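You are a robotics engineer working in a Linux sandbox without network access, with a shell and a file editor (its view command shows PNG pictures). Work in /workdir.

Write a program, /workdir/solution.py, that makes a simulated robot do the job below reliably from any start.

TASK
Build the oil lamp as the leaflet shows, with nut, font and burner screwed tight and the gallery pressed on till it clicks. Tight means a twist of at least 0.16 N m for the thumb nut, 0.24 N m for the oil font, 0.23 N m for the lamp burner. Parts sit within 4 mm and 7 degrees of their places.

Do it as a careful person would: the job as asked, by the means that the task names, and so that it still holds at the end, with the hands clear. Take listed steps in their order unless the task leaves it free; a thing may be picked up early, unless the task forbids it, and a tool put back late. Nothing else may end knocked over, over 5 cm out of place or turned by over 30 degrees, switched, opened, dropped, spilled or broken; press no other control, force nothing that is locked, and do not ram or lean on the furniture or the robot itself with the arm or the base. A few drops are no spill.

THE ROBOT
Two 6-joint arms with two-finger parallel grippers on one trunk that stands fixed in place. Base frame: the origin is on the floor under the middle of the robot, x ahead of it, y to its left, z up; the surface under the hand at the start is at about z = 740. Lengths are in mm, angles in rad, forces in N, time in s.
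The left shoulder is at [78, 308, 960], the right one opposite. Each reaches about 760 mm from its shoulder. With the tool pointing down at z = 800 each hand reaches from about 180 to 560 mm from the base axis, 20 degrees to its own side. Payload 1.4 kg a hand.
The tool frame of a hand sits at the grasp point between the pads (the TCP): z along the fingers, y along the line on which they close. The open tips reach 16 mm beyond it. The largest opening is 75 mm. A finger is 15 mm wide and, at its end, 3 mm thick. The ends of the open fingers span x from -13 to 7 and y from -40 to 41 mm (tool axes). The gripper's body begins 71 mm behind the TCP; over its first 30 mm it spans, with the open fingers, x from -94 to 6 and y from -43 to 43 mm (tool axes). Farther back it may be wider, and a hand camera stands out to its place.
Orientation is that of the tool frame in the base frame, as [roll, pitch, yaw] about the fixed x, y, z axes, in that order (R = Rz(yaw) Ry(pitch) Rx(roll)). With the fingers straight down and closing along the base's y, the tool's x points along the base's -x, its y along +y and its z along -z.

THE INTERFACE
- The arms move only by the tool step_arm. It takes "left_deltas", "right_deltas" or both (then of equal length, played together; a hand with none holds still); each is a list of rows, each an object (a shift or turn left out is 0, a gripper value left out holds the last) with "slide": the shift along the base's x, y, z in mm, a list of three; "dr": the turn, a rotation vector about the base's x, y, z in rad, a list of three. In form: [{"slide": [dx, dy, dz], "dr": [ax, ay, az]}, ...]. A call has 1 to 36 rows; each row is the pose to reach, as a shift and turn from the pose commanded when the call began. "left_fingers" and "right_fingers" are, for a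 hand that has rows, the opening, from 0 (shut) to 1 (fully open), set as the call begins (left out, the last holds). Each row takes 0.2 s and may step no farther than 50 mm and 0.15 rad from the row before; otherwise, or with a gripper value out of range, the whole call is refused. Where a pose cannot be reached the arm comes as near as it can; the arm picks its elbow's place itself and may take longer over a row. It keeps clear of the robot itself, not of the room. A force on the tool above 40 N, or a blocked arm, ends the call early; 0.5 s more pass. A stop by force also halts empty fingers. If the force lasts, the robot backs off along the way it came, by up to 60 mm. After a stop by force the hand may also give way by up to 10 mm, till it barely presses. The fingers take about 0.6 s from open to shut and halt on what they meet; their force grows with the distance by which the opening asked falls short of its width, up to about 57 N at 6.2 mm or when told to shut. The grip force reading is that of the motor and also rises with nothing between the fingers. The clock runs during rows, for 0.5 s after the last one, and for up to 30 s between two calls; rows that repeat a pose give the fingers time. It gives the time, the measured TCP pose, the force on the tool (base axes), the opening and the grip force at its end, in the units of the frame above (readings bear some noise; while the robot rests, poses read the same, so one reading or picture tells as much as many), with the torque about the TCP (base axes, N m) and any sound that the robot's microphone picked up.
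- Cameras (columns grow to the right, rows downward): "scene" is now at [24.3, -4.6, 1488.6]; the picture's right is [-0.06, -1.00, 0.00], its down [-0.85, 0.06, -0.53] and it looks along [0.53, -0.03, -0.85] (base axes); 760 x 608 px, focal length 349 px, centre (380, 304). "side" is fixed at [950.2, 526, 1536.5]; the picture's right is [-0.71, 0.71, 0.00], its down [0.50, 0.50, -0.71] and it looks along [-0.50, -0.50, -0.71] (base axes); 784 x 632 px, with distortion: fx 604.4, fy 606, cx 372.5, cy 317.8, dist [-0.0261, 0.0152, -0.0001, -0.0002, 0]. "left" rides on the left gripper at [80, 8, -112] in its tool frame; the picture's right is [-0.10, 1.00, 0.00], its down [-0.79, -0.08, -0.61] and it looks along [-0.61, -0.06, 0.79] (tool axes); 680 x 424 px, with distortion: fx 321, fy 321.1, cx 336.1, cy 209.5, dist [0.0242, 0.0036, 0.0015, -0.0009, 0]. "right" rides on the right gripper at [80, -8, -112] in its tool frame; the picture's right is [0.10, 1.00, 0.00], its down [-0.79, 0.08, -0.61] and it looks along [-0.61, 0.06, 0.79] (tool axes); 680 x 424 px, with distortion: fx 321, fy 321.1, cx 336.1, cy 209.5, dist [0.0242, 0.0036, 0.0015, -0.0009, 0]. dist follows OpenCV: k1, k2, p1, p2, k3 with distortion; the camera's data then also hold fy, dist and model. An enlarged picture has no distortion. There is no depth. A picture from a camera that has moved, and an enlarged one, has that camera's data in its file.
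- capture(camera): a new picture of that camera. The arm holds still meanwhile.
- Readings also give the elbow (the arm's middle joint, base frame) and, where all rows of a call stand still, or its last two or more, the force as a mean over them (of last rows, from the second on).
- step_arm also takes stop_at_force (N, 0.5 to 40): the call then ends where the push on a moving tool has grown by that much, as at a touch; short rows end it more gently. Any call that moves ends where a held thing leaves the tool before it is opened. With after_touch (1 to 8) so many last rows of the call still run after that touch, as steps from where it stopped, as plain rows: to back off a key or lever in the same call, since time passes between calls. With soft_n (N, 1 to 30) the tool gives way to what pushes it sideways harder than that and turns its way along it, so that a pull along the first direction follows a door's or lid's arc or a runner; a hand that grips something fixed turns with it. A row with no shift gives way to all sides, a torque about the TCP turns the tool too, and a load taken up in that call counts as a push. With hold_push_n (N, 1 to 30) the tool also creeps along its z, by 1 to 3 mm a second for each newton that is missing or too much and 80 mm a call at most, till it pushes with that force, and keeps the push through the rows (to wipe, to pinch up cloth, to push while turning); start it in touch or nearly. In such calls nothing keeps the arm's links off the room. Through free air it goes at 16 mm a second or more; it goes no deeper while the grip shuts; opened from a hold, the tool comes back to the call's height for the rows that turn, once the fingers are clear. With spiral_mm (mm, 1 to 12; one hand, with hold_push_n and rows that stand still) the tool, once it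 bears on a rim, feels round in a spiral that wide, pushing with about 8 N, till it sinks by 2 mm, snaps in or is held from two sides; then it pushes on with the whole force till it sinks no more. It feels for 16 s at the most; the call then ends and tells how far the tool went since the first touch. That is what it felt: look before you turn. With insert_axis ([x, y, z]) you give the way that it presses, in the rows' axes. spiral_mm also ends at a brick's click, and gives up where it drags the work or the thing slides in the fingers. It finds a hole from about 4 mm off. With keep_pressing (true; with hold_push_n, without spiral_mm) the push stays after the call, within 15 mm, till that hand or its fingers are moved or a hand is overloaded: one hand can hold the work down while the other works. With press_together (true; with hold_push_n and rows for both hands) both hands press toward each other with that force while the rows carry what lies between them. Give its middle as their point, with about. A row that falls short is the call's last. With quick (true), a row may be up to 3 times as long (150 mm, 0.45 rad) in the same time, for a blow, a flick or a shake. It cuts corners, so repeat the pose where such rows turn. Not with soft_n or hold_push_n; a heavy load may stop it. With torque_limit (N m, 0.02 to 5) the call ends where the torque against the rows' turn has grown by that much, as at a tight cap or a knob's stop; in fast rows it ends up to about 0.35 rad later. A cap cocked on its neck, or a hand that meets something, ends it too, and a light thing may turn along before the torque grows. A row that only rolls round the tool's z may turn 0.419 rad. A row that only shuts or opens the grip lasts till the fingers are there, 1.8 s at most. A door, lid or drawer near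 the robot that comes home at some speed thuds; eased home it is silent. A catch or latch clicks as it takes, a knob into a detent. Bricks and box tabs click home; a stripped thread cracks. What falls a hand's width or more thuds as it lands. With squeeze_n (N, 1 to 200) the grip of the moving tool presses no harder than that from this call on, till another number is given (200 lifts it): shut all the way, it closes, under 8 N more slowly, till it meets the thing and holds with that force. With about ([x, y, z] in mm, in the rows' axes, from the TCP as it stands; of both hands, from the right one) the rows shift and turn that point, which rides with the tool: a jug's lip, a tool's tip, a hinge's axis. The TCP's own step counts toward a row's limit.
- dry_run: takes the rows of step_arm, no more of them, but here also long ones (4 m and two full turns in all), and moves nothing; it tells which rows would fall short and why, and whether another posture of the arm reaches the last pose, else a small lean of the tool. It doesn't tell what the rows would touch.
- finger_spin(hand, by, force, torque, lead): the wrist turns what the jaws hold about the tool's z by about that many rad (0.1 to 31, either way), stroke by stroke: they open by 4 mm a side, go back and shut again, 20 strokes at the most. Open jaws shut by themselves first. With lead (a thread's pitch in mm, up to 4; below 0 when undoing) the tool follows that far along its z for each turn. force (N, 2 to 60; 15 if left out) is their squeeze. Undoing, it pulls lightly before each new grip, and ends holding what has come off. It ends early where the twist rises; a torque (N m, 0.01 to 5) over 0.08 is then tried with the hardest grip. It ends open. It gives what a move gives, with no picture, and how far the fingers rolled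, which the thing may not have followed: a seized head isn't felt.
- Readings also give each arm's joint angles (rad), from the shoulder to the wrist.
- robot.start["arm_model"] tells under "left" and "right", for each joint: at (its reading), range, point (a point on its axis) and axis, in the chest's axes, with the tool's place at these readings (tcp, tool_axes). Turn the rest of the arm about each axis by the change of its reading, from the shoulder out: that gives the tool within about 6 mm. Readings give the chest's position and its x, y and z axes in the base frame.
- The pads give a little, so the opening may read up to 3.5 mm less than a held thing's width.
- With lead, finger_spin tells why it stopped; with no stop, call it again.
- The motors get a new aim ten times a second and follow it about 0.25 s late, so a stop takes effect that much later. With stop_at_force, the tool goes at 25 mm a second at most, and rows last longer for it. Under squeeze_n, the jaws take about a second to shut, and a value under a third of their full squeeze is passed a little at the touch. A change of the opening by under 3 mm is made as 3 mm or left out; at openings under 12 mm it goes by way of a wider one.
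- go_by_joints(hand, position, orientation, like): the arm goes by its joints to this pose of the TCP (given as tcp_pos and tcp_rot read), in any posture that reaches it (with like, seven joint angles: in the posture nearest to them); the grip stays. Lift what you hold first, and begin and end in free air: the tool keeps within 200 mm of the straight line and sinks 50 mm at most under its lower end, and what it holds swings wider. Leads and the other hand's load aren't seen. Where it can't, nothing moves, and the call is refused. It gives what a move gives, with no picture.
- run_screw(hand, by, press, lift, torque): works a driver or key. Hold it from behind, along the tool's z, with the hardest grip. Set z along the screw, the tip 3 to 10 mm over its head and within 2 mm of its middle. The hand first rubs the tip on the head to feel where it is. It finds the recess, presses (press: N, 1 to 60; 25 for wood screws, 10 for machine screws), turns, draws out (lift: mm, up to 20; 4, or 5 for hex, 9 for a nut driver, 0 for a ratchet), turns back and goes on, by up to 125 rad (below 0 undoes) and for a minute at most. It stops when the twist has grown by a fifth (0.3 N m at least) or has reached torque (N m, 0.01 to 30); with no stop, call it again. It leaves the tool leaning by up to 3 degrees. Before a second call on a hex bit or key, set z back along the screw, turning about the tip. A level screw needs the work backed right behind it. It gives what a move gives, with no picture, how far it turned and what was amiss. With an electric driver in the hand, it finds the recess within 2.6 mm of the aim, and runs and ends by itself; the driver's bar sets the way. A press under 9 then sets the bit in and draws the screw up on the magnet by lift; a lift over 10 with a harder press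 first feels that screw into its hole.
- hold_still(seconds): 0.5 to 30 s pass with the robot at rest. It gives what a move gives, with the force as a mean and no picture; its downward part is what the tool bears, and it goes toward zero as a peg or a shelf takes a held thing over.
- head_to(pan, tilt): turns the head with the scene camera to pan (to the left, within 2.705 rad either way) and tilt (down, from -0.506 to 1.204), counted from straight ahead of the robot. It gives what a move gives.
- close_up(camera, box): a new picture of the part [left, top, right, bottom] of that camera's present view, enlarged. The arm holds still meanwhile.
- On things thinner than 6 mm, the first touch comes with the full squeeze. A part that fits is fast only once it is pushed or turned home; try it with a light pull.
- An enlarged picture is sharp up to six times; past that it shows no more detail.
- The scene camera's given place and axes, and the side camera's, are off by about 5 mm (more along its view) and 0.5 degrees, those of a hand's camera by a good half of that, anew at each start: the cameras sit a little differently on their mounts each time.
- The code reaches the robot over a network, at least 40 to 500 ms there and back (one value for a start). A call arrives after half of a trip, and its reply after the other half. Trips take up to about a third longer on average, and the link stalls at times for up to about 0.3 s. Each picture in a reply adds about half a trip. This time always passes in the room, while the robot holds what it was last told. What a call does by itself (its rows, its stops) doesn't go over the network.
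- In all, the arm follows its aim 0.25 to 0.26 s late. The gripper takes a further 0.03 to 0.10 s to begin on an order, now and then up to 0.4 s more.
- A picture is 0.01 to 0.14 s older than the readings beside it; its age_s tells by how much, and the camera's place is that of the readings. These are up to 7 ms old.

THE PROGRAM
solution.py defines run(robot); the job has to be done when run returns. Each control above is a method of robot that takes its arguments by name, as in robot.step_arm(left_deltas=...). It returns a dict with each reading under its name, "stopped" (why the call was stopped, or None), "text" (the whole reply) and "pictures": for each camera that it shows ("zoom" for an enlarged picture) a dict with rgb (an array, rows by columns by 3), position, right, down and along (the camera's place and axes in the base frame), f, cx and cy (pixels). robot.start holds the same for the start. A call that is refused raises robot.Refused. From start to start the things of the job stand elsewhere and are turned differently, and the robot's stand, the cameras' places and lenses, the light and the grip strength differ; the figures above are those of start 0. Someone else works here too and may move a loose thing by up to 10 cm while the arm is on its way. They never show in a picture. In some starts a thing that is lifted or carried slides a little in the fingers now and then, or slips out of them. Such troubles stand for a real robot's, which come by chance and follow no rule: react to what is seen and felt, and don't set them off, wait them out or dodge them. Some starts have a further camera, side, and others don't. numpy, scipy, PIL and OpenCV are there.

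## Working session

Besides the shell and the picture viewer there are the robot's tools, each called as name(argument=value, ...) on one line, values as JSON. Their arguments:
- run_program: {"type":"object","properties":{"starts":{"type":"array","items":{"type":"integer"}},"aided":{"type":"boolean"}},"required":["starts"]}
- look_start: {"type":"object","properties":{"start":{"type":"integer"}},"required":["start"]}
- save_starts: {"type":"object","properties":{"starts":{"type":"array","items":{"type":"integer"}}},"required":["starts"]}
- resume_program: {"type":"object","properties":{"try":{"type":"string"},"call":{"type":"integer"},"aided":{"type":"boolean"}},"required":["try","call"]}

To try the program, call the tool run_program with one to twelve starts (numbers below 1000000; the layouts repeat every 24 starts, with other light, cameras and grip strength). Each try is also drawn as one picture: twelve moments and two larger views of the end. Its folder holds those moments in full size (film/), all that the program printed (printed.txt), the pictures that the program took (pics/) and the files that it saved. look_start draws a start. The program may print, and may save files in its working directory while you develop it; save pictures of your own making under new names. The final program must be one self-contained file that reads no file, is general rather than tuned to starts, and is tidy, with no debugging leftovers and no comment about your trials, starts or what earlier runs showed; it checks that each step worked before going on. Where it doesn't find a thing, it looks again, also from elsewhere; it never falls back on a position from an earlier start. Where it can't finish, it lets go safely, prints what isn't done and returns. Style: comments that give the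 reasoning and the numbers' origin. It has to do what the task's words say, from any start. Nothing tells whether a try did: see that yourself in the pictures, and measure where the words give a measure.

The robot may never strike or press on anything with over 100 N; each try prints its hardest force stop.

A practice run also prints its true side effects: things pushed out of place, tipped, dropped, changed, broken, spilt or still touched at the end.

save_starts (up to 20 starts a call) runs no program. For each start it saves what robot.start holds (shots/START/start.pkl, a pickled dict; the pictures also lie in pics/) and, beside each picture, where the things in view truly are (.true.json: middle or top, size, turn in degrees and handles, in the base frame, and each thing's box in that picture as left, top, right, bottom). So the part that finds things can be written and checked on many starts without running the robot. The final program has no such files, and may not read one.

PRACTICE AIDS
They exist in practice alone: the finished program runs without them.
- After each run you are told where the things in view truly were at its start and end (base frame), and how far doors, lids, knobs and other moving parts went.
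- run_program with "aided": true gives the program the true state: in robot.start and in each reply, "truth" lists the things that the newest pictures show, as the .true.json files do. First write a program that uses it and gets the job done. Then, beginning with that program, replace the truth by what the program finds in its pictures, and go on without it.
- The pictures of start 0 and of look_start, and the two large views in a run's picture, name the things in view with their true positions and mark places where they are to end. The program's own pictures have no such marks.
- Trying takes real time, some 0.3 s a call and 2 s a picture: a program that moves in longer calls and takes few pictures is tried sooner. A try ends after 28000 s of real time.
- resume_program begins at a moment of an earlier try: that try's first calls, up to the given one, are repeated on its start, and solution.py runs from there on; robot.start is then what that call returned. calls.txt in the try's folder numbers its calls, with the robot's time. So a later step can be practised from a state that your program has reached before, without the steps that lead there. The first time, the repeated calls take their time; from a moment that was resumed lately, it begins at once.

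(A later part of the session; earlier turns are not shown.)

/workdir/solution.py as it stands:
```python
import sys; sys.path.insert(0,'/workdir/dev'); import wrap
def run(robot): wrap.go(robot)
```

run_program(starts=[105,110,117,123,130,133,1044,1045,1046,1047,1048,1049], aided=true)

```text
start 105: the program ran to its end; ended at 2119 s after 1485 calls; force stops 0; side effects: none; picture: runs/043_start105/film.png
truly, at the start (base frame, mm): lamp base middle [710.0, 98.0, 824.0], turned -104.0 degrees; foot dome middle [574.0, 147.0, 750.0], turned 167.0 degrees; black ring middle [641.0, -197.0, 747.0], turned 46.0 degrees; lamp stem middle [504.0, 143.0, 759.0], turned 83.0 degrees; brass ring middle [442.0, 160.0, 746.0], turned -77.0 degrees; glass bead middle [475.0, -94.0, 752.0], turned 150.0 degrees; brass cup middle [396.0, -183.0, 747.0], turned 82.0 degrees; shade holder middle [648.0, -346.0, 753.0], turned -109.0 degrees; round wick middle [480.0, 239.0, 752.0], turned 63.0 degrees; flame spreader middle [527.0, 57.0, 754.0], turned -63.0 degrees; glass chimney middle [425.0, 474.0, 796.0], turned 111.0 degrees; lamp shade middle [659.0, 324.0, 778.0], turned 4.0 degrees; shade crown middle [738.0, -183.0, 749.0], turned 42.0 degrees; thumb nut middle [644.0, 445.0, 746.0], turned -172.0 degrees; oil font middle [524.0, 357.0, 776.0], turned 57.0 degrees; lamp burner middle [396.0, 53.0, 760.0], turned -141.0 degrees
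truly, at the end (base frame, mm): lamp base middle [432.0, 19.0, 824.0], turned -126.0 degrees; foot dome middle [432.0, 19.0, 770.0], turned 132.0 degrees; black ring middle [431.0, 19.0, 787.0], turned 76.0 degrees; lamp stem middle [432.0, 19.0, 813.0], turned 70.0 degrees; brass ring middle [432.0, 19.0, 838.0], turned -95.0 degrees; glass bead middle [432.0, 20.0, 856.0], turned 176.0 degrees; brass cup middle [432.0, 19.0, 875.0], turned 85.0 degrees; shade holder middle [433.0, 19.0, 959.0], turned -169.0 degrees; round wick middle [432.0, 19.0, 986.0], turned 37.0 degrees; flame spreader middle [432.0, 19.0, 999.0], turned -72.0 degrees; glass chimney middle [432.0, 19.0, 1038.0], turned 55.0 degrees; lamp shade middle [434.0, 21.0, 1002.0], turned -30.0 degrees; shade crown middle [435.0, 21.0, 1043.0], turned 74.0 degrees; thumb nut middle [432.0, 19.0, 889.0], turned 91.0 degrees; oil font middle [432.0, 19.0, 932.0], turned 11.0 degrees; lamp burner middle [427.0, 17.0, 979.0], turned -154.0 degrees
The lamp is built.
calls 1485 t 2118.1 MB 422

start 110: the program ran to its end; ended at 2305 s after 1359 calls; force stops 0; side effects: none; picture: runs/043_start110/film.png
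truly, at the start (base frame, mm): lamp base middle [356.0, 288.0, 824.0], turned 180.0 degrees; foot dome middle [259.0, 96.0, 750.0], turned -158.0 degrees; black ring middle [479.0, -253.0, 747.0], turned 171.0 degrees; lamp stem middle [461.0, 170.0, 759.0], turned 15.0 degrees; brass ring middle [227.0, 181.0, 746.0], turned 107.0 degrees; glass bead middle [267.0, 19.0, 752.0], turned -153.0 degrees; brass cup middle [552.0, -220.0, 747.0], turned -160.0 degrees; shade holder middle [538.0, -368.0, 753.0], turned 75.0 degrees; round wick middle [259.0, 334.0, 752.0], turned 34.0 degrees; flame spreader middle [535.0, -138.0, 754.0], turned -48.0 degrees; glass chimney middle [357.0, -133.0, 796.0], turned -63.0 degrees; lamp shade middle [610.0, 196.0, 778.0], turned 14.0 degrees; shade crown middle [465.0, -56.0, 749.0], turned 126.0 degrees; thumb nut middle [450.0, 435.0, 746.0], turned 33.0 degrees; oil font middle [443.0, 92.0, 776.0], turned 91.0 degrees; lamp burner middle [570.0, 13.0, 760.0], turned -174.0 degrees
truly, at the end (base frame, mm): lamp base middle [403.0, 1.0, 824.0], turned 135.0 degrees; foot dome middle [404.0, 2.0, 770.0], turned 164.0 degrees; black ring middle [404.0, 1.0, 787.0], turned -162.0 degrees; lamp stem middle [403.0, 2.0, 813.0], turned -23.0 degrees; brass ring middle [404.0, 2.0, 838.0], turned 4.0 degrees; glass bead middle [403.0, 1.0, 856.0], turned 174.0 degrees; brass cup middle [404.0, 2.0, 875.0], turned -127.0 degrees; shade holder middle [403.0, 2.0, 959.0], turned 79.0 degrees; round wick middle [403.0, 2.0, 986.0], turned -10.0 degrees; flame spreader middle [403.0, 1.0, 999.0], turned -24.0 degrees; glass chimney middle [404.0, 1.0, 1038.0], turned -52.0 degrees; lamp shade middle [404.0, 3.0, 1002.0], turned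 -23.0 degrees; shade crown middle [404.0, 4.0, 1043.0], turned 125.0 degrees; thumb nut middle [403.0, 1.0, 889.0], turned -51.0 degrees; oil font middle [403.0, 1.0, 932.0], turned 79.0 degrees; lamp burner middle [398.0, 3.0, 979.0], turned 161.0 degrees
The lamp is built.
calls 1359 t 2304.5 MB 420

start 117: the program ran to its end; ended at 1860 s after 1341 calls; force stops 0; side effects: none; picture: runs/043_start117/film.png
truly, at the start (base frame, mm): lamp base middle [535.0, 123.0, 824.0], turned -89.0 degrees; foot dome middle [335.0, 83.0, 750.0], turned 4.0 degrees; black ring middle [414.0, 130.0, 747.0], turned -144.0 degrees; lamp stem middle [664.0, 273.0, 759.0], turned 133.0 degrees; brass ring middle [626.0, 552.0, 746.0], turned -129.0 degrees; glass bead middle [619.0, -164.0, 752.0], turned -86.0 degrees; brass cup middle [348.0, 193.0, 747.0], turned -179.0 degrees; shade holder middle [508.0, -280.0, 753.0], turned -96.0 degrees; round wick middle [565.0, 278.0, 752.0], turned 105.0 degrees; flame spreader middle [515.0, -4.0, 754.0], turned -121.0 degrees; glass chimney middle [377.0, 286.0, 796.0], turned 47.0 degrees; lamp shade middle [469.0, 495.0, 778.0], turned -30.0 degrees; shade crown middle [451.0, -110.0, 749.0], turned -64.0 degrees; thumb nut middle [354.0, 407.0, 746.0], turned 72.0 degrees; oil font middle [713.0, 120.0, 776.0], turned 134.0 degrees; lamp burner middle [339.0, -306.0, 760.0], turned -36.0 degrees
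truly, at the end (base frame, mm): lamp base middle [367.0, 17.0, 824.0], turned -116.0 degrees; foot dome middle [367.0, 16.0, 770.0], turned 1.0 degrees; black ring middle [368.0, 16.0, 787.0], turned -158.0 degrees; lamp stem middle [367.0, 17.0, 813.0], turned 97.0 degrees; brass ring middle [368.0, 16.0, 838.0], turned 140.0 degrees; glass bead middle [368.0, 16.0, 856.0], turned -45.0 degrees; brass cup middle [368.0, 16.0, 875.0], turned 154.0 degrees; shade holder middle [367.0, 17.0, 959.0], turned -60.0 degrees; round wick middle [367.0, 16.0, 986.0], turned 68.0 degrees; flame spreader middle [367.0, 17.0, 999.0], turned -102.0 degrees; glass chimney middle [367.0, 17.0, 1038.0], turned 7.0 degrees; lamp shade middle [369.0, 16.0, 1002.0], turned -100.0 degrees; shade crown middle [369.0, 15.0, 1043.0], turned -33.0 degrees; thumb nut middle [367.0, 17.0, 889.0], turned 1.0 degrees; oil font middle [367.0, 17.0, 932.0], turned 107.0 degrees; lamp burner middle [373.0, 15.0, 979.0], turned -12.0 degrees
The lamp is built.
calls 1341 t 1860.0 MB 421

start 123: the program ran to its end; ended at 1990 s after 1296 calls; force stops 0; side effects: none; picture: runs/043_start123/film.png
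truly, at the start (base frame, mm): lamp base middle [411.0, 117.0, 824.0], turned 169.0 degrees; foot dome middle [341.0, 260.0, 750.0], turned -63.0 degrees; black ring middle [608.0, 201.0, 747.0], turned 127.0 degrees; lamp stem middle [423.0, 603.0, 759.0], turned -115.0 degrees; brass ring middle [540.0, 461.0, 746.0], turned -4.0 degrees; glass bead middle [551.0, 312.0, 752.0], turned 67.0 degrees; brass cup middle [636.0, 126.0, 747.0], turned -166.0 degrees; shade holder middle [583.0, -171.0, 753.0], turned 9.0 degrees; round wick middle [395.0, 500.0, 752.0], turned 124.0 degrees; flame spreader middle [538.0, -20.0, 754.0], turned -175.0 degrees; glass chimney middle [515.0, 399.0, 796.0], turned -82.0 degrees; lamp shade middle [673.0, 452.0, 778.0], turned 25.0 degrees; shade crown middle [418.0, -243.0, 749.0], turned 105.0 degrees; thumb nut middle [444.0, 234.0, 746.0], turned 95.0 degrees; oil font middle [685.0, 289.0, 776.0], turned -148.0 degrees; lamp burner middle [415.0, -39.0, 760.0], turned -50.0 degrees
truly, at the end (base frame, mm): lamp base middle [381.0, 10.0, 824.0], turned 145.0 degrees; foot dome middle [381.0, 10.0, 770.0], turned -98.0 degrees; black ring middle [381.0, 10.0, 787.0], turned 99.0 degrees; lamp stem middle [382.0, 10.0, 813.0], turned 150.0 degrees; brass ring middle [381.0, 10.0, 838.0], turned -74.0 degrees; glass bead middle [381.0, 10.0, 856.0], turned 19.0 degrees; brass cup middle [382.0, 10.0, 875.0], turned 158.0 degrees; shade holder middle [381.0, 10.0, 959.0], turned 32.0 degrees; round wick middle [381.0, 10.0, 986.0], turned 44.0 degrees; flame spreader middle [381.0, 10.0, 999.0], turned -165.0 degrees; glass chimney middle [382.0, 9.0, 1038.0], turned -142.0 degrees; lamp shade middle [383.0, 10.0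, 1002.0], turned -22.0 degrees; shade crown middle [383.0, 11.0, 1043.0], turned 137.0 degrees; thumb nut middle [381.0, 10.0, 889.0], turned 41.0 degrees; oil font middle [381.0, 10.0, 932.0], turned 167.0 degrees; lamp burner middle [383.0, 5.0, 979.0], turned -71.0 degrees
The lamp is built.
calls 1296 t 1989.7 MB 421

start 130: the program ran to its end; ended at 1962 s after 1300 calls; force stops 0; side effects: none; picture: runs/043_start130/film.png
truly, at the start (base frame, mm): lamp base middle [372.0, 123.0, 824.0], turned 169.0 degrees; foot dome middle [327.0, 287.0, 750.0], turned 42.0 degrees; black ring middle [587.0, -6.0, 747.0], turned -71.0 degrees; lamp stem middle [245.0, 316.0, 759.0], turned 120.0 degrees; brass ring middle [325.0, 423.0, 746.0], turned -174.0 degrees; glass bead middle [263.0, -265.0, 752.0], turned -112.0 degrees; brass cup middle [526.0, 86.0, 747.0], turned -123.0 degrees; shade holder middle [530.0, -188.0, 753.0], turned -31.0 degrees; round wick middle [428.0, 399.0, 752.0], turned 57.0 degrees; flame spreader middle [437.0, 235.0, 754.0], turned -13.0 degrees; glass chimney middle [557.0, 228.0, 796.0], turned 73.0 degrees; lamp shade middle [621.0, 353.0, 778.0], turned -89.0 degrees; shade crown middle [342.0, -88.0, 749.0], turned 89.0 degrees; thumb nut middle [520.0, 459.0, 746.0], turned -53.0 degrees; oil font middle [495.0, 326.0, 776.0], turned -175.0 degrees; lamp burner middle [422.0, -320.0, 760.0], turned -105.0 degrees
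truly, at the end (base frame, mm): lamp base middle [357.0, 59.0, 824.0], turned 168.0 degrees; foot dome middle [357.0, 60.0, 770.0], turned 28.0 degrees; black ring middle [356.0, 59.0, 787.0], turned -54.0 degrees; lamp stem middle [357.0, 59.0, 813.0], turned 85.0 degrees; brass ring middle [356.0, 59.0, 838.0], turned 106.0 degrees; glass bead middle [357.0, 59.0, 856.0], turned -88.0 degrees; brass cup middle [356.0, 59.0, 875.0], turned -148.0 degrees; shade holder middle [357.0, 60.0, 959.0], turned -67.0 degrees; round wick middle [357.0, 60.0, 986.0], turned 1.0 degrees; flame spreader middle [357.0, 59.0, 999.0], turned -32.0 degrees; glass chimney middle [356.0, 59.0, 1038.0], turned 40.0 degrees; lamp shade middle [356.0, 58.0, 1002.0], turned -135.0 degrees; shade crown middle [356.0, 58.0, 1043.0], turned 89.0 degrees; thumb nut middle [357.0, 59.0, 889.0], turned -138.0 degrees; oil font middle [357.0, 59.0, 932.0], turned 139.0 degrees; lamp burner middle [356.0, 54.0, 979.0], turned -96.0 degrees
806 Trouble: the holder is not where it should be. @ add/fetch/take/pick/check
The lamp is built.
calls 1300 t 1961.7 MB 423

start 133: the program ran to its end; ended at 1637 s after 1308 calls; force stops 0; side effects: none; picture: runs/043_start133/film.png
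truly, at the start (base frame, mm): lamp base middle [545.0, 61.0, 824.0], turned -89.0 degrees; foot dome middle [321.0, 202.0, 750.0], turned 103.0 degrees; black ring middle [479.0, -166.0, 747.0], turned 42.0 degrees; lamp stem middle [698.0, 254.0, 759.0], turned 25.0 degrees; brass ring middle [327.0, 271.0, 746.0], turned 66.0 degrees; glass bead middle [440.0, -70.0, 752.0], turned -53.0 degrees; brass cup middle [397.0, 18.0, 747.0], turned -27.0 degrees; shade holder middle [623.0, -331.0, 753.0], turned 69.0 degrees; round wick middle [611.0, 256.0, 752.0], turned 98.0 degrees; flame spreader middle [408.0, 138.0, 754.0], turned -14.0 degrees; glass chimney middle [504.0, 505.0, 796.0], turned -60.0 degrees; lamp shade middle [442.0, 371.0, 778.0], turned 18.0 degrees; shade crown middle [345.0, -328.0, 749.0], turned -18.0 degrees; thumb nut middle [602.0, 180.0, 746.0], turned 120.0 degrees; oil font middle [704.0, 87.0, 776.0], turned 169.0 degrees; lamp burner middle [384.0, -221.0, 760.0], turned -62.0 degrees
truly, at the end (base frame, mm): lamp base middle [378.0, 13.0, 824.0], turned -106.0 degrees; foot dome middle [378.0, 12.0, 770.0], turned 97.0 degrees; black ring middle [378.0, 13.0, 787.0], turned 63.0 degrees; lamp stem middle [378.0, 13.0, 813.0], turned -2.0 degrees; brass ring middle [378.0, 12.0, 838.0], turned 59.0 degrees; glass bead middle [378.0, 13.0, 856.0], turned -47.0 degrees; brass cup middle [378.0, 13.0, 875.0], turned -52.0 degrees; shade holder middle [377.0, 12.0, 959.0], turned 119.0 degrees; round wick middle [378.0, 12.0, 986.0], turned 70.0 degrees; flame spreader middle [377.0, 12.0, 999.0], turned -32.0 degrees; glass chimney middle [378.0, 12.0, 1038.0], turned -124.0 degrees; lamp shade middle [377.0, 12.0, 1002.0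], turned -30.0 degrees; shade crown middle [377.0, 12.0, 1043.0], turned 57.0 degrees; thumb nut middle [378.0, 13.0, 889.0], turned 75.0 degrees; oil font middle [378.0, 13.0, 932.0], turned 152.0 degrees; lamp burner middle [383.0, 11.0, 979.0], turned -20.0 degrees
108 Trouble: the dome is not where it should be. @ add/fetch/take/pick/check
The lamp is built.
calls 1308 t 1636.4 MB 423

start 1044: the program ran to its end; ended at 2215 s after 1543 calls; force stops 0; side effects: none; picture: runs/043_start1044/film.png
truly, at the start (base frame, mm): lamp base middle [596.0, 81.0, 824.0], turned 117.0 degrees; foot dome middle [393.0, 418.0, 750.0], turned 146.0 degrees; black ring middle [403.0, -254.0, 747.0], turned 30.0 degrees; lamp stem middle [423.0, 131.0, 759.0], turned 85.0 degrees; brass ring middle [279.0, 207.0, 746.0], turned 89.0 degrees; glass bead middle [357.0, 116.0, 752.0], turned 55.0 degrees; brass cup middle [358.0, -119.0, 747.0], turned 2.0 degrees; shade holder middle [582.0, -299.0, 753.0], turned 143.0 degrees; round wick middle [450.0, 256.0, 752.0], turned 127.0 degrees; flame spreader middle [314.0, -42.0, 754.0], turned 137.0 degrees; glass chimney middle [555.0, 237.0, 796.0], turned 107.0 degrees; lamp shade middle [644.0, 382.0, 778.0], turned -15.0 degrees; shade crown middle [327.0, -205.0, 749.0], turned -1.0 degrees; thumb nut middle [494.0, 336.0, 746.0], turned 17.0 degrees; oil font middle [404.0, -28.0, 776.0], turned 73.0 degrees; lamp burner middle [431.0, -170.0, 760.0], turned 179.0 degrees
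truly, at the end (base frame, mm): lamp base middle [405.0, 15.0, 824.0], turned 100.0 degrees; foot dome middle [405.0, 15.0, 770.0], turned -96.0 degrees; black ring middle [406.0, 15.0, 787.0], turned -96.0 degrees; lamp stem middle [405.0, 15.0, 813.0], turned 61.0 degrees; brass ring middle [405.0, 16.0, 838.0], turned 64.0 degrees; glass bead middle [405.0, 15.0, 856.0], turned 41.0 degrees; brass cup middle [405.0, 15.0, 875.0], turned 11.0 degrees; shade holder middle [405.0, 16.0, 959.0], turned 58.0 degrees; round wick middle [405.0, 15.0, 986.0], turned 100.0 degrees; flame spreader middle [405.0, 16.0, 999.0], turned 135.0 degrees; glass chimney middle [406.0, 15.0, 1038.0], turned 75.0 degrees; lamp shade middle [406.0, 14.0, 1002.0], turned -65.0 degrees; shade crown middle [407.0, 14.0, 1043.0], turned 21.0 degrees; thumb nut middle [405.0, 15.0, 889.0], turned -50.0 degrees; oil font middle [405.0, 15.0, 932.0], turned 72.0 degrees; lamp burner middle [400.0, 13.0, 979.0], turned -155.0 degrees
122 Trouble: FORCED drop of dome at [ 58.3  -0.5 234.8]. @ add/put_on/travel/sweep
198 Trouble: FORCED drop of black ring at [-27.1 -79.6 127. ]. @ add/put_on/travel/sweep
893 Trouble: FORCED drop of holder at [  6.3   6.2 390.2]. @ add/put_on/travel/sweep
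1437 Trouble: FORCED drop of shade at [257.5 239.1  27.4]. @ add/put_on/bring_near/travel/sweep
The lamp is built.
calls 1543 t 2214.3 MB 418

start 1045: the program ran to its end; ended at 2028 s after 1513 calls; force stops 0; side effects: none; picture: runs/043_start1045/film.png
truly, at the start (base frame, mm): lamp base middle [545.0, 61.0, 824.0], turned -89.0 degrees; foot dome middle [321.0, 202.0, 750.0], turned 103.0 degrees; black ring middle [479.0, -166.0, 747.0], turned 42.0 degrees; lamp stem middle [698.0, 254.0, 759.0], turned 25.0 degrees; brass ring middle [327.0, 271.0, 746.0], turned 66.0 degrees; glass bead middle [440.0, -70.0, 752.0], turned -53.0 degrees; brass cup middle [397.0, 18.0, 747.0], turned -27.0 degrees; shade holder middle [623.0, -331.0, 753.0], turned 69.0 degrees; round wick middle [611.0, 256.0, 752.0], turned 98.0 degrees; flame spreader middle [408.0, 138.0, 754.0], turned -14.0 degrees; glass chimney middle [504.0, 505.0, 796.0], turned -60.0 degrees; lamp shade middle [442.0, 371.0, 778.0], turned 18.0 degrees; shade crown middle [345.0, -328.0, 749.0], turned -18.0 degrees; thumb nut middle [602.0, 180.0, 746.0], turned 120.0 degrees; oil font middle [704.0, 87.0, 776.0], turned 169.0 degrees; lamp burner middle [384.0, -221.0, 760.0], turned -62.0 degrees
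truly, at the end (base frame, mm): lamp base middle [382.0, 12.0, 824.0], turned -106.0 degrees; foot dome middle [383.0, 12.0, 770.0], turned 76.0 degrees; black ring middle [382.0, 12.0, 787.0], turned 60.0 degrees; lamp stem middle [382.0, 12.0, 813.0], turned -11.0 degrees; brass ring middle [382.0, 11.0, 838.0], turned 50.0 degrees; glass bead middle [382.0, 11.0, 856.0], turned -57.0 degrees; brass cup middle [383.0, 12.0, 875.0], turned -32.0 degrees; shade holder middle [382.0, 11.0, 959.0], turned 118.0 degrees; round wick middle [382.0, 12.0, 986.0], turned 56.0 degrees; flame spreader middle [382.0, 11.0, 999.0], turned -30.0 degrees; glass chimney middle [382.0, 11.0, 1038.0], turned -121.0 degrees; lamp shade middle [383.0, 10.0, 1002.0], turned -32.0 degrees; shade crown middle [384.0, 10.0, 1043.0], turned 13.0 degrees; thumb nut middle [382.0, 12.0, 889.0], turned 86.0 degrees; oil font middle [382.0, 12.0, 932.0], turned 173.0 degrees; lamp burner middle [378.0, 16.0, 979.0], turned 138.0 degrees
394 Trouble: FORCED drop of nut at [152.  209.3  17.4]. @ add/put_on/bring_near/travel/sweep
707 Trouble: FORCED drop of font at [166.3  85.5  39.1]. @ add/put_on/bring_near/travel/sweep
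961 Trouble: FORCED drop of burner at [  59.1 -210.6   29.5]. @ add/put_on/bring_near/travel/sweep
1199 Trouble: FORCED drop of wick at [ 66.6  71.4 260.4]. @ add/put_on/travel/sweep
The lamp is built.
calls 1513 t 2028.3 MB 423

start 1046: the program ran to its end; ended at 4517 s after 1964 calls; force stops 1, the hardest at 40 N; side effects: none; picture: runs/043_start1046/film.png
truly, at the start (base frame, mm): lamp base middle [356.0, 288.0, 824.0], turned 180.0 degrees; foot dome middle [259.0, 96.0, 750.0], turned -158.0 degrees; black ring middle [479.0, -253.0, 747.0], turned 171.0 degrees; lamp stem middle [461.0, 170.0, 759.0], turned 15.0 degrees; brass ring middle [227.0, 181.0, 746.0], turned 107.0 degrees; glass bead middle [267.0, 18.0, 752.0], turned -153.0 degrees; brass cup middle [552.0, -220.0, 747.0], turned -160.0 degrees; shade holder middle [538.0, -368.0, 753.0], turned 75.0 degrees; round wick middle [259.0, 334.0, 752.0], turned 34.0 degrees; flame spreader middle [535.0, -138.0, 754.0], turned -48.0 degrees; glass chimney middle [357.0, -133.0, 796.0], turned -63.0 degrees; lamp shade middle [610.0, 196.0, 778.0], turned 14.0 degrees; shade crown middle [465.0, -56.0, 749.0], turned 126.0 degrees; thumb nut middle [450.0, 435.0, 746.0], turned 33.0 degrees; oil font middle [443.0, 92.0, 776.0], turned 91.0 degrees; lamp burner middle [570.0, 13.0, 760.0], turned -174.0 degrees
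truly, at the end (base frame, mm): lamp base middle [393.0, 4.0, 824.0], turned 92.0 degrees; foot dome middle [393.0, 5.0, 770.0], turned 142.0 degrees; black ring middle [392.0, 4.0, 787.0], turned -155.0 degrees; lamp stem middle [393.0, 4.0, 813.0], turned -17.0 degrees; brass ring middle [393.0, 5.0, 838.0], turned 29.0 degrees; glass bead middle [393.0, 5.0, 856.0], turned -129.0 degrees; brass cup middle [394.0, 4.0, 875.0], turned -172.0 degrees; shade holder middle [394.0, 4.0, 962.0], turned 126.0 degrees; round wick middle [310.0, 558.0, 752.0], turned 68.0 degrees; flame spreader middle [535.0, -138.0, 754.0], turned -48.0 degrees; glass chimney middle [357.0, -133.0, 796.0], turned -63.0 degrees; lamp shade middle [610.0, 196.0, 778.0], turned 14.0 degrees; shade crown middle [524.0, 365.0, 749.0], turned 171.0 degrees; thumb nut middle [393.0, 4.0, 889.0], turned -63.0 degrees; oil font middle [393.0, 4.0, 932.0], turned 81.0 degrees; lamp burner middle [476.0, 2.0, 948.0], turned -175.0 degrees
133 Trouble: the left arm stopped: stopped in row 15 (left hand): the held thing left the tool; the commanded pose is now the measured one. @ site_base/set_down/hop/follow/send
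183 Trouble: FORCED drop of dome at [  1.2  22.9 197.7]. @ add/put_on/travel/sweep
237 Trouble: the dome is not where it should be. @ add/fetch/take/pick/check
482 Trouble: FORCED drop of cup at [ 69.   35.9 224.7]. @ add/put_on/travel/sweep
794 Trouble: the left arm stopped: stopped in row 3 (left hand): the force on the tool passed its limit at 40 N (the readings are from after the stop); the commanded pose is now the measured one. @ add/screw/turn/follow/send
1065 Trouble: FORCED drop of burner at [ 90.9 -10.2 257.7]. @ add/put_on/travel/sweep
1110 Trouble: no hand can get at the burner. @ add/fetch/take/move_aside/fetch/take
1250 Trouble: the burner is not to be found. @ add/fetch/take
1389 Trouble: the burner is not to be found. @ add/fetch/take
1532 Trouble: the burner is not to be found. @ add/fetch/take
1670 Trouble: the burner is not to be found. @ add/fetch/take
1812 Trouble: the burner is not to be found. @ add/fetch/take
1959 Trouble: the burner is not to be found. @ add/fetch/take
Not done: burner, wick, gallery, spreader, chimney, shade, crown.
calls 1964 t 4516.6 MB 423

start 1047: the program ran to its end; ended at 11326 s after 3480 calls; force stops 0; side effects: none; picture: runs/043_start1047/film.png
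truly, at the start (base frame, mm): lamp base middle [480.0, 190.0, 824.0], turned -90.0 degrees; foot dome middle [415.0, 635.0, 750.0], turned -133.0 degrees; black ring middle [542.0, -49.0, 747.0], turned 123.0 degrees; lamp stem middle [391.0, 341.0, 759.0], turned -163.0 degrees; brass ring middle [642.0, 314.0, 746.0], turned 150.0 degrees; glass bead middle [392.0, -4.0, 752.0], turned -95.0 degrees; brass cup middle [312.0, 195.0, 747.0], turned -118.0 degrees; shade holder middle [565.0, -190.0, 753.0], turned -31.0 degrees; round wick middle [586.0, 234.0, 752.0], turned 62.0 degrees; flame spreader middle [273.0, -74.0, 754.0], turned 58.0 degrees; glass chimney middle [663.0, 491.0, 796.0], turned -137.0 degrees; lamp shade middle [416.0, 476.0, 778.0], turned 79.0 degrees; shade crown middle [359.0, -145.0, 749.0], turned -47.0 degrees; thumb nut middle [289.0, 453.0, 746.0], turned 102.0 degrees; oil font middle [633.0, 114.0, 776.0], turned -60.0 degrees; lamp burner middle [395.0, -253.0, 760.0], turned 173.0 degrees
truly, at the end (base frame, mm): lamp base middle [337.0, 4.0, 824.0], turned -138.0 degrees; foot dome middle [337.0, 4.0, 770.0], turned 131.0 degrees; black ring middle [337.0, 4.0, 787.0], turned 142.0 degrees; lamp stem middle [337.0, 4.0, 813.0], turned 140.0 degrees; brass ring middle [337.0, 4.0, 838.0], turned 135.0 degrees; glass bead middle [337.0, 4.0, 856.0], turned -86.0 degrees; brass cup middle [337.0, 4.0, 875.0], turned -131.0 degrees; shade holder middle [336.0, 4.0, 959.0], turned 32.0 degrees; round wick middle [337.0, 4.0, 986.0], turned -31.0 degrees; flame spreader middle [138.0, -91.0, 60.0], turned 60.0 degrees; glass chimney middle [663.0, 491.0, 796.0], turned -137.0 degrees; lamp shade middle [416.0, 476.0,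 778.0], turned 79.0 degrees; shade crown middle [359.0, -145.0, 749.0], turned -47.0 degrees; thumb nut middle [337.0, 4.0, 889.0], turned 36.0 degrees; oil font middle [337.0, 4.0, 932.0], turned -84.0 degrees; lamp burner middle [332.0, 2.0, 979.0], turned -157.0 degrees
130 Trouble: the left arm stopped: stopped in row 8 (left hand): the held thing left the tool; the commanded pose is now the measured one. @ site_base/set_down/hop/follow/send
303 Trouble: the left arm stopped: stopped in row 9 (left hand): the held thing left the tool; the commanded pose is now the measured one. @ add/put_on/bring_near/travel/sweep/follow/send
473 Trouble: FORCED drop of nut at [ 55.5 -33.1 229.9]. @ add/put_on/travel/sweep
957 Trouble: FORCED drop of holder at [ 80.1 -93.1 192.7]. @ add/put_on/travel/sweep
1312 Trouble: FORCED drop of spreader at [-145.7  -21.9   99.6]. @ add/put_on/travel/sweep
1400 Trouble: the right arm stopped: it was out of reach. @ survey/hunt/seek/examine/peer/view_from/travel/sweep/follow/send
1757 Trouble: the spreader is not to be found. @ add/fetch/take
2087 Trouble: the spreader is not to be found. @ add/fetch/take
2423 Trouble: the spreader is not to be found. @ add/fetch/take
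2734 Trouble: the spreader is not to be found. @ add/fetch/take
3117 Trouble: the spreader is not to be found. @ add/fetch/take
3479 Trouble: the spreader is not to be found. @ add/fetch/take
Not done: spreader, chimney, shade, crown.
calls 3480 t 11324.9 MB 424

start 1048: the program ran to its end; ended at 4998 s after 1874 calls; force stops 0; side effects: none; picture: runs/043_start1048/film.png
truly, at the start (base frame, mm): lamp base middle [633.0, 17.0, 824.0], turned 177.0 degrees; foot dome middle [433.0, 135.0, 750.0], turned 84.0 degrees; black ring middle [422.0, -363.0, 747.0], turned 80.0 degrees; lamp stem middle [429.0, 42.0, 759.0], turned 175.0 degrees; brass ring middle [325.0, 214.0, 746.0], turned -43.0 degrees; glass bead middle [422.0, -70.0, 752.0], turned -157.0 degrees; brass cup middle [361.0, -250.0, 747.0], turned 57.0 degrees; shade holder middle [632.0, -346.0, 753.0], turned 81.0 degrees; round wick middle [738.0, 137.0, 752.0], turned 55.0 degrees; flame spreader middle [565.0, -84.0, 754.0], turned -99.0 degrees; glass chimney middle [494.0, -58.0, 796.0], turned -165.0 degrees; lamp shade middle [505.0, 303.0, 778.0], turned 67.0 degrees; shade crown middle [391.0, -146.0, 749.0], turned -81.0 degrees; thumb nut middle [387.0, 222.0, 746.0], turned -172.0 degrees; oil font middle [565.0, 171.0, 776.0], turned 170.0 degrees; lamp burner middle [325.0, -31.0, 760.0], turned 51.0 degrees
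truly, at the end (base frame, mm): lamp base middle [383.0, 2.0, 824.0], turned 154.0 degrees; foot dome middle [382.0, 1.0, 770.0], turned 68.0 degrees; black ring middle [382.0, 1.0, 787.0], turned 87.0 degrees; lamp stem middle [383.0, 2.0, 813.0], turned -120.0 degrees; brass ring middle [383.0, 2.0, 838.0], turned -69.0 degrees; glass bead middle [829.0, 750.0, 758.0], turned -140.0 degrees; brass cup middle [361.0, -250.0, 747.0], turned 57.0 degrees; shade holder middle [632.0, -346.0, 753.0], turned 81.0 degrees; round wick middle [738.0, 137.0, 752.0], turned 55.0 degrees; flame spreader middle [456.0, -536.0, 754.0], turned -144.0 degrees; glass chimney middle [497.0, -258.0, 796.0], turned 161.0 degrees; lamp shade middle [505.0, 303.0, 778.0], turned 67.0 degrees; shade crown middle [391.0, -146.0, 749.0], turned -81.0 degrees; thumb nut middle [387.0, 222.0, 746.0], turned -172.0 degrees; oil font middle [565.0, 171.0, 776.0], turned 170.0 degrees; lamp burner middle [380.0, -458.0, 760.0], turned -20.0 degrees
237 Trouble: FORCED drop of black ring at [ 26.  -73.8 172.7]. @ add/put_on/travel/sweep
324 Trouble: FORCED drop of stem at [108.8   6.8  95.3]. @ add/put_on/travel/sweep
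423 Trouble: the stem does not go on. @ add/put_on
559 Trouble: FORCED drop of bead at [ 46.9 -67.7 203.6]. @ add/put_on/travel/sweep
766 Trouble: the bead is not to be found. @ add/fetch/take
955 Trouble: the bead is not to be found. @ add/fetch/take
1129 Trouble: the bead is not to be found. @ add/fetch/take
1327 Trouble: the bead is not to be found. @ add/fetch/take
1510 Trouble: the bead is not to be found. @ add/fetch/take
1687 Trouble: the bead is not to be found. @ add/fetch/take
1869 Trouble: the bead is not to be found. @ add/fetch/take
Not done: bead, cup, nut, font, holder, burner, wick, gallery, spreader, chimney, shade, crown.
calls 1874 t 4997.8 MB 423

start 1049: the program ran to its end; ended at 13243 s after 3871 calls; force stops 0; side effects: none; picture: runs/043_start1049/film.png
truly, at the start (base frame, mm): lamp base middle [477.0, 37.0, 824.0], turned -86.0 degrees; foot dome middle [343.0, 104.0, 750.0], turned 92.0 degrees; black ring middle [384.0, -93.0, 747.0], turned 16.0 degrees; lamp stem middle [451.0, 283.0, 759.0], turned -160.0 degrees; brass ring middle [404.0, 447.0, 746.0], turned 175.0 degrees; glass bead middle [314.0, -134.0, 752.0], turned 72.0 degrees; brass cup middle [306.0, -56.0, 747.0], turned 153.0 degrees; shade holder middle [544.0, -233.0, 753.0], turned 113.0 degrees; round wick middle [350.0, 417.0, 752.0], turned -176.0 degrees; flame spreader middle [401.0, -285.0, 754.0], turned 98.0 degrees; glass chimney middle [608.0, 211.0, 796.0], turned 25.0 degrees; lamp shade middle [583.0, 349.0, 778.0], turned 119.0 degrees; shade crown middle [677.0, 14.0, 749.0], turned -78.0 degrees; thumb nut middle [424.0, 390.0, 746.0], turned 177.0 degrees; oil font middle [512.0, 184.0, 776.0], turned -61.0 degrees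; lamp burner middle [365.0, -220.0, 760.0], turned -177.0 degrees
truly, at the end (base frame, mm): lamp base middle [442.0, 10.0, 824.0], turned -91.0 degrees; foot dome middle [442.0, 10.0, 770.0], turned 91.0 degrees; black ring middle [442.0, 10.0, 787.0], turned 34.0 degrees; lamp stem middle [443.0, 10.0, 813.0], turned 168.0 degrees; brass ring middle [443.0, 10.0, 838.0], turned 61.0 degrees; glass bead middle [442.0, 10.0, 856.0], turned 69.0 degrees; brass cup middle [443.0, 10.0, 875.0], turned -179.0 degrees; shade holder middle [442.0, 10.0, 959.0], turned -101.0 degrees; round wick middle [443.0, 11.0, 986.0], turned 130.0 degrees; flame spreader middle [434.0, 3.0, 1007.0], turned 105.0 degrees; glass chimney middle [608.0, 211.0, 796.0], turned 25.0 degrees; lamp shade middle [583.0, 349.0, 778.0], turned 119.0 degrees; shade crown middle [677.0, 14.0, 749.0], turned -78.0 degrees; thumb nut middle [442.0, 10.0, 889.0], turned 10.0 degrees; oil font middle [442.0, 10.0, 932.0], turned -84.0 degrees; lamp burner middle [437.0, 10.0, 979.0], turned 178.0 degrees
184 Trouble: the nut is no longer where it was. @ add/fetch/take/pick/check
799 Trouble: the burner is no longer where it was. @ add/check
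873 Trouble: FORCED drop of burner at [ -70.4 -220.3   28.5]. @ add/put_on/bring_near/travel/sweep
1225 Trouble: FORCED drop of spreader at [  6.    5.2 372.9]. @ add/put_on/travel/sweep
1595 Trouble: the spreader is not to be found. @ add/fetch/take
1915 Trouble: the spreader is not to be found. @ add/fetch/take
2308 Trouble: the spreader is not to be found. @ add/fetch/take
2736 Trouble: the spreader is not to be found. @ add/fetch/take
3131 Trouble: the spreader is not to be found. @ add/fetch/take
3508 Trouble: the spreader is not to be found. @ add/fetch/take
3866 Trouble: the spreader is not to be found. @ add/fetch/take
Not done: spreader, chimney, shade, crown.
calls 3871 t 13242.6 MB 420
```

```bash
cd /workdir; cp lamp.py solution.py; grep -n "TURN nut\|!!!!" runs/043_start1046/log.txt | cut -c1-260 | head -40
```

```text
157: 133   241 !!!! Trouble: the left arm stopped: stopped in row 15 (left hand): the held thing left the tool; the commanded pose is now the measured one. @ site_base/set_down/hop/follow/send
242: 183   312 !!!! Trouble: FORCED drop of dome at [  1.2  22.9 197.7]. @ add/put_on/travel/sweep
347: 237   402 !!!! Trouble: the dome is not where it should be. @ add/fetch/take/pick/check
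653: 482   708 !!!! Trouble: FORCED drop of cup at [ 69.   35.9 224.7]. @ add/put_on/travel/sweep
788: 582   846 TURN nut False [ 7 11 13  6  6] med 0.07 1.50 z 151.7 yaw -152 true [890.0, 902.0] -121.0 base [393.0, 4.0, 824.0] 92.0 0
815: 606   882 TURN nut False [ 8  3 -1  6  4  4  9 13  9  9  8 10  8] med 0.08 3.90 z 150.7 yaw -15 true [889.0, 901.0] 17.0 base [393.0, 4.0, 824.0] 92.0 0
838: 627   913 TURN nut False [ 9  9 12  4  8 14 10  9  9  9 12  7 10] med 0.09 3.89 z 149.9 yaw 121 true [888.0, 900.0] 154.0 base [393.0, 4.0, 824.0] 92.0 0
861: 648   944 TURN nut False [ 6  5 10  5 12 12  8  5  5 11  9 11 11] med 0.09 3.90 z 149.0 yaw -102 true [888.0, 900.0] -72.0 base [393.0, 4.0, 824.0] 92.0 0
884: 669   975 TURN nut False [ 9  6  0  0 11 11 13  7 13 10  6  3 10] med 0.09 3.90 z 148.2 yaw 35 true [887.0, 899.0] 65.0 base [393.0, 4.0, 824.0] 92.0 0
907: 690  1005 TURN nut False [11 11  5  8 12  8 12 11  8  5  6  8  7] med 0.09 3.90 z 147.4 yaw 172 true [886.0, 898.0] -156.0 base [393.0, 4.0, 824.0] 92.0 0
931: 712  1036 TURN nut False [13  5  6 10  6  7 12 10  6 15  4  5  3] med 0.09 3.89 z 146.6 yaw -52 true [885.0, 897.0] -18.0 base [393.0, 4.0, 824.0] 92.0 0
955: 734  1068 TURN nut False [10  9 12  9  9  9  6  5 10  7  7 14 10] med 0.09 3.89 z 146.0 yaw 85 true [885.0, 897.0] 120.0 base [393.0, 4.0, 824.0] 92.0 0
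983: 760  1104 TURN nut False [ 8  6  9 11 10  8  8  0 10  6 11  7  8] med 0.09 3.90 z 145.1 yaw -138 true [884.0, 896.0] -106.0 base [393.0, 4.0, 824.0] 92.0 0
1006: 781  1135 TURN nut False [ 1  8  6  7  3  7 12 14 10  6  7  8  6] med 0.09 3.89 z 145.0 yaw -1 true [883.0, 895.0] 31.0 base [393.0, 4.0, 824.0] 92.0 0
1020: 794  1154 !!!! Trouble: the left arm stopped: stopped in row 3 (left hand): the force on the tool passed its limit at 40 N (the readings are from after the stop); the commanded pose is now the measured one. @ add/screw/turn/follow/send
1053: 817  1181 TURN nut True [29 20 57] med 0.09 0.63 z 144.5 yaw -37 true [883.0, 895.0] -63.0 base [393.0, 4.0, 824.0] 92.0 0
1339:1065  1512 !!!! Trouble: FORCED drop of burner at [ 90.9 -10.2 257.7]. @ add/put_on/travel/sweep
1414:1110  1619 !!!! Trouble: no hand can get at the burner. @ add/fetch/take/move_aside/fetch/take
1655:1250  2079 !!!! Trouble: the burner is not to be found. @ add/fetch/take
1892:1389  2581 !!!! Trouble: the burner is not to be found. @ add/fetch/take
2135:1532  3093 !!!! Trouble: the burner is not to be found. @ add/fetch/take
2362:1670  3589 !!!! Trouble: the burner is not to be found. @ add/fetch/take
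2596:1812  4056 !!!! Trouble: the burner is not to be found. @ add/fetch/take
2844:1959  4508 !!!! Trouble: the burner is not to be found. @ add/fetch/take
```

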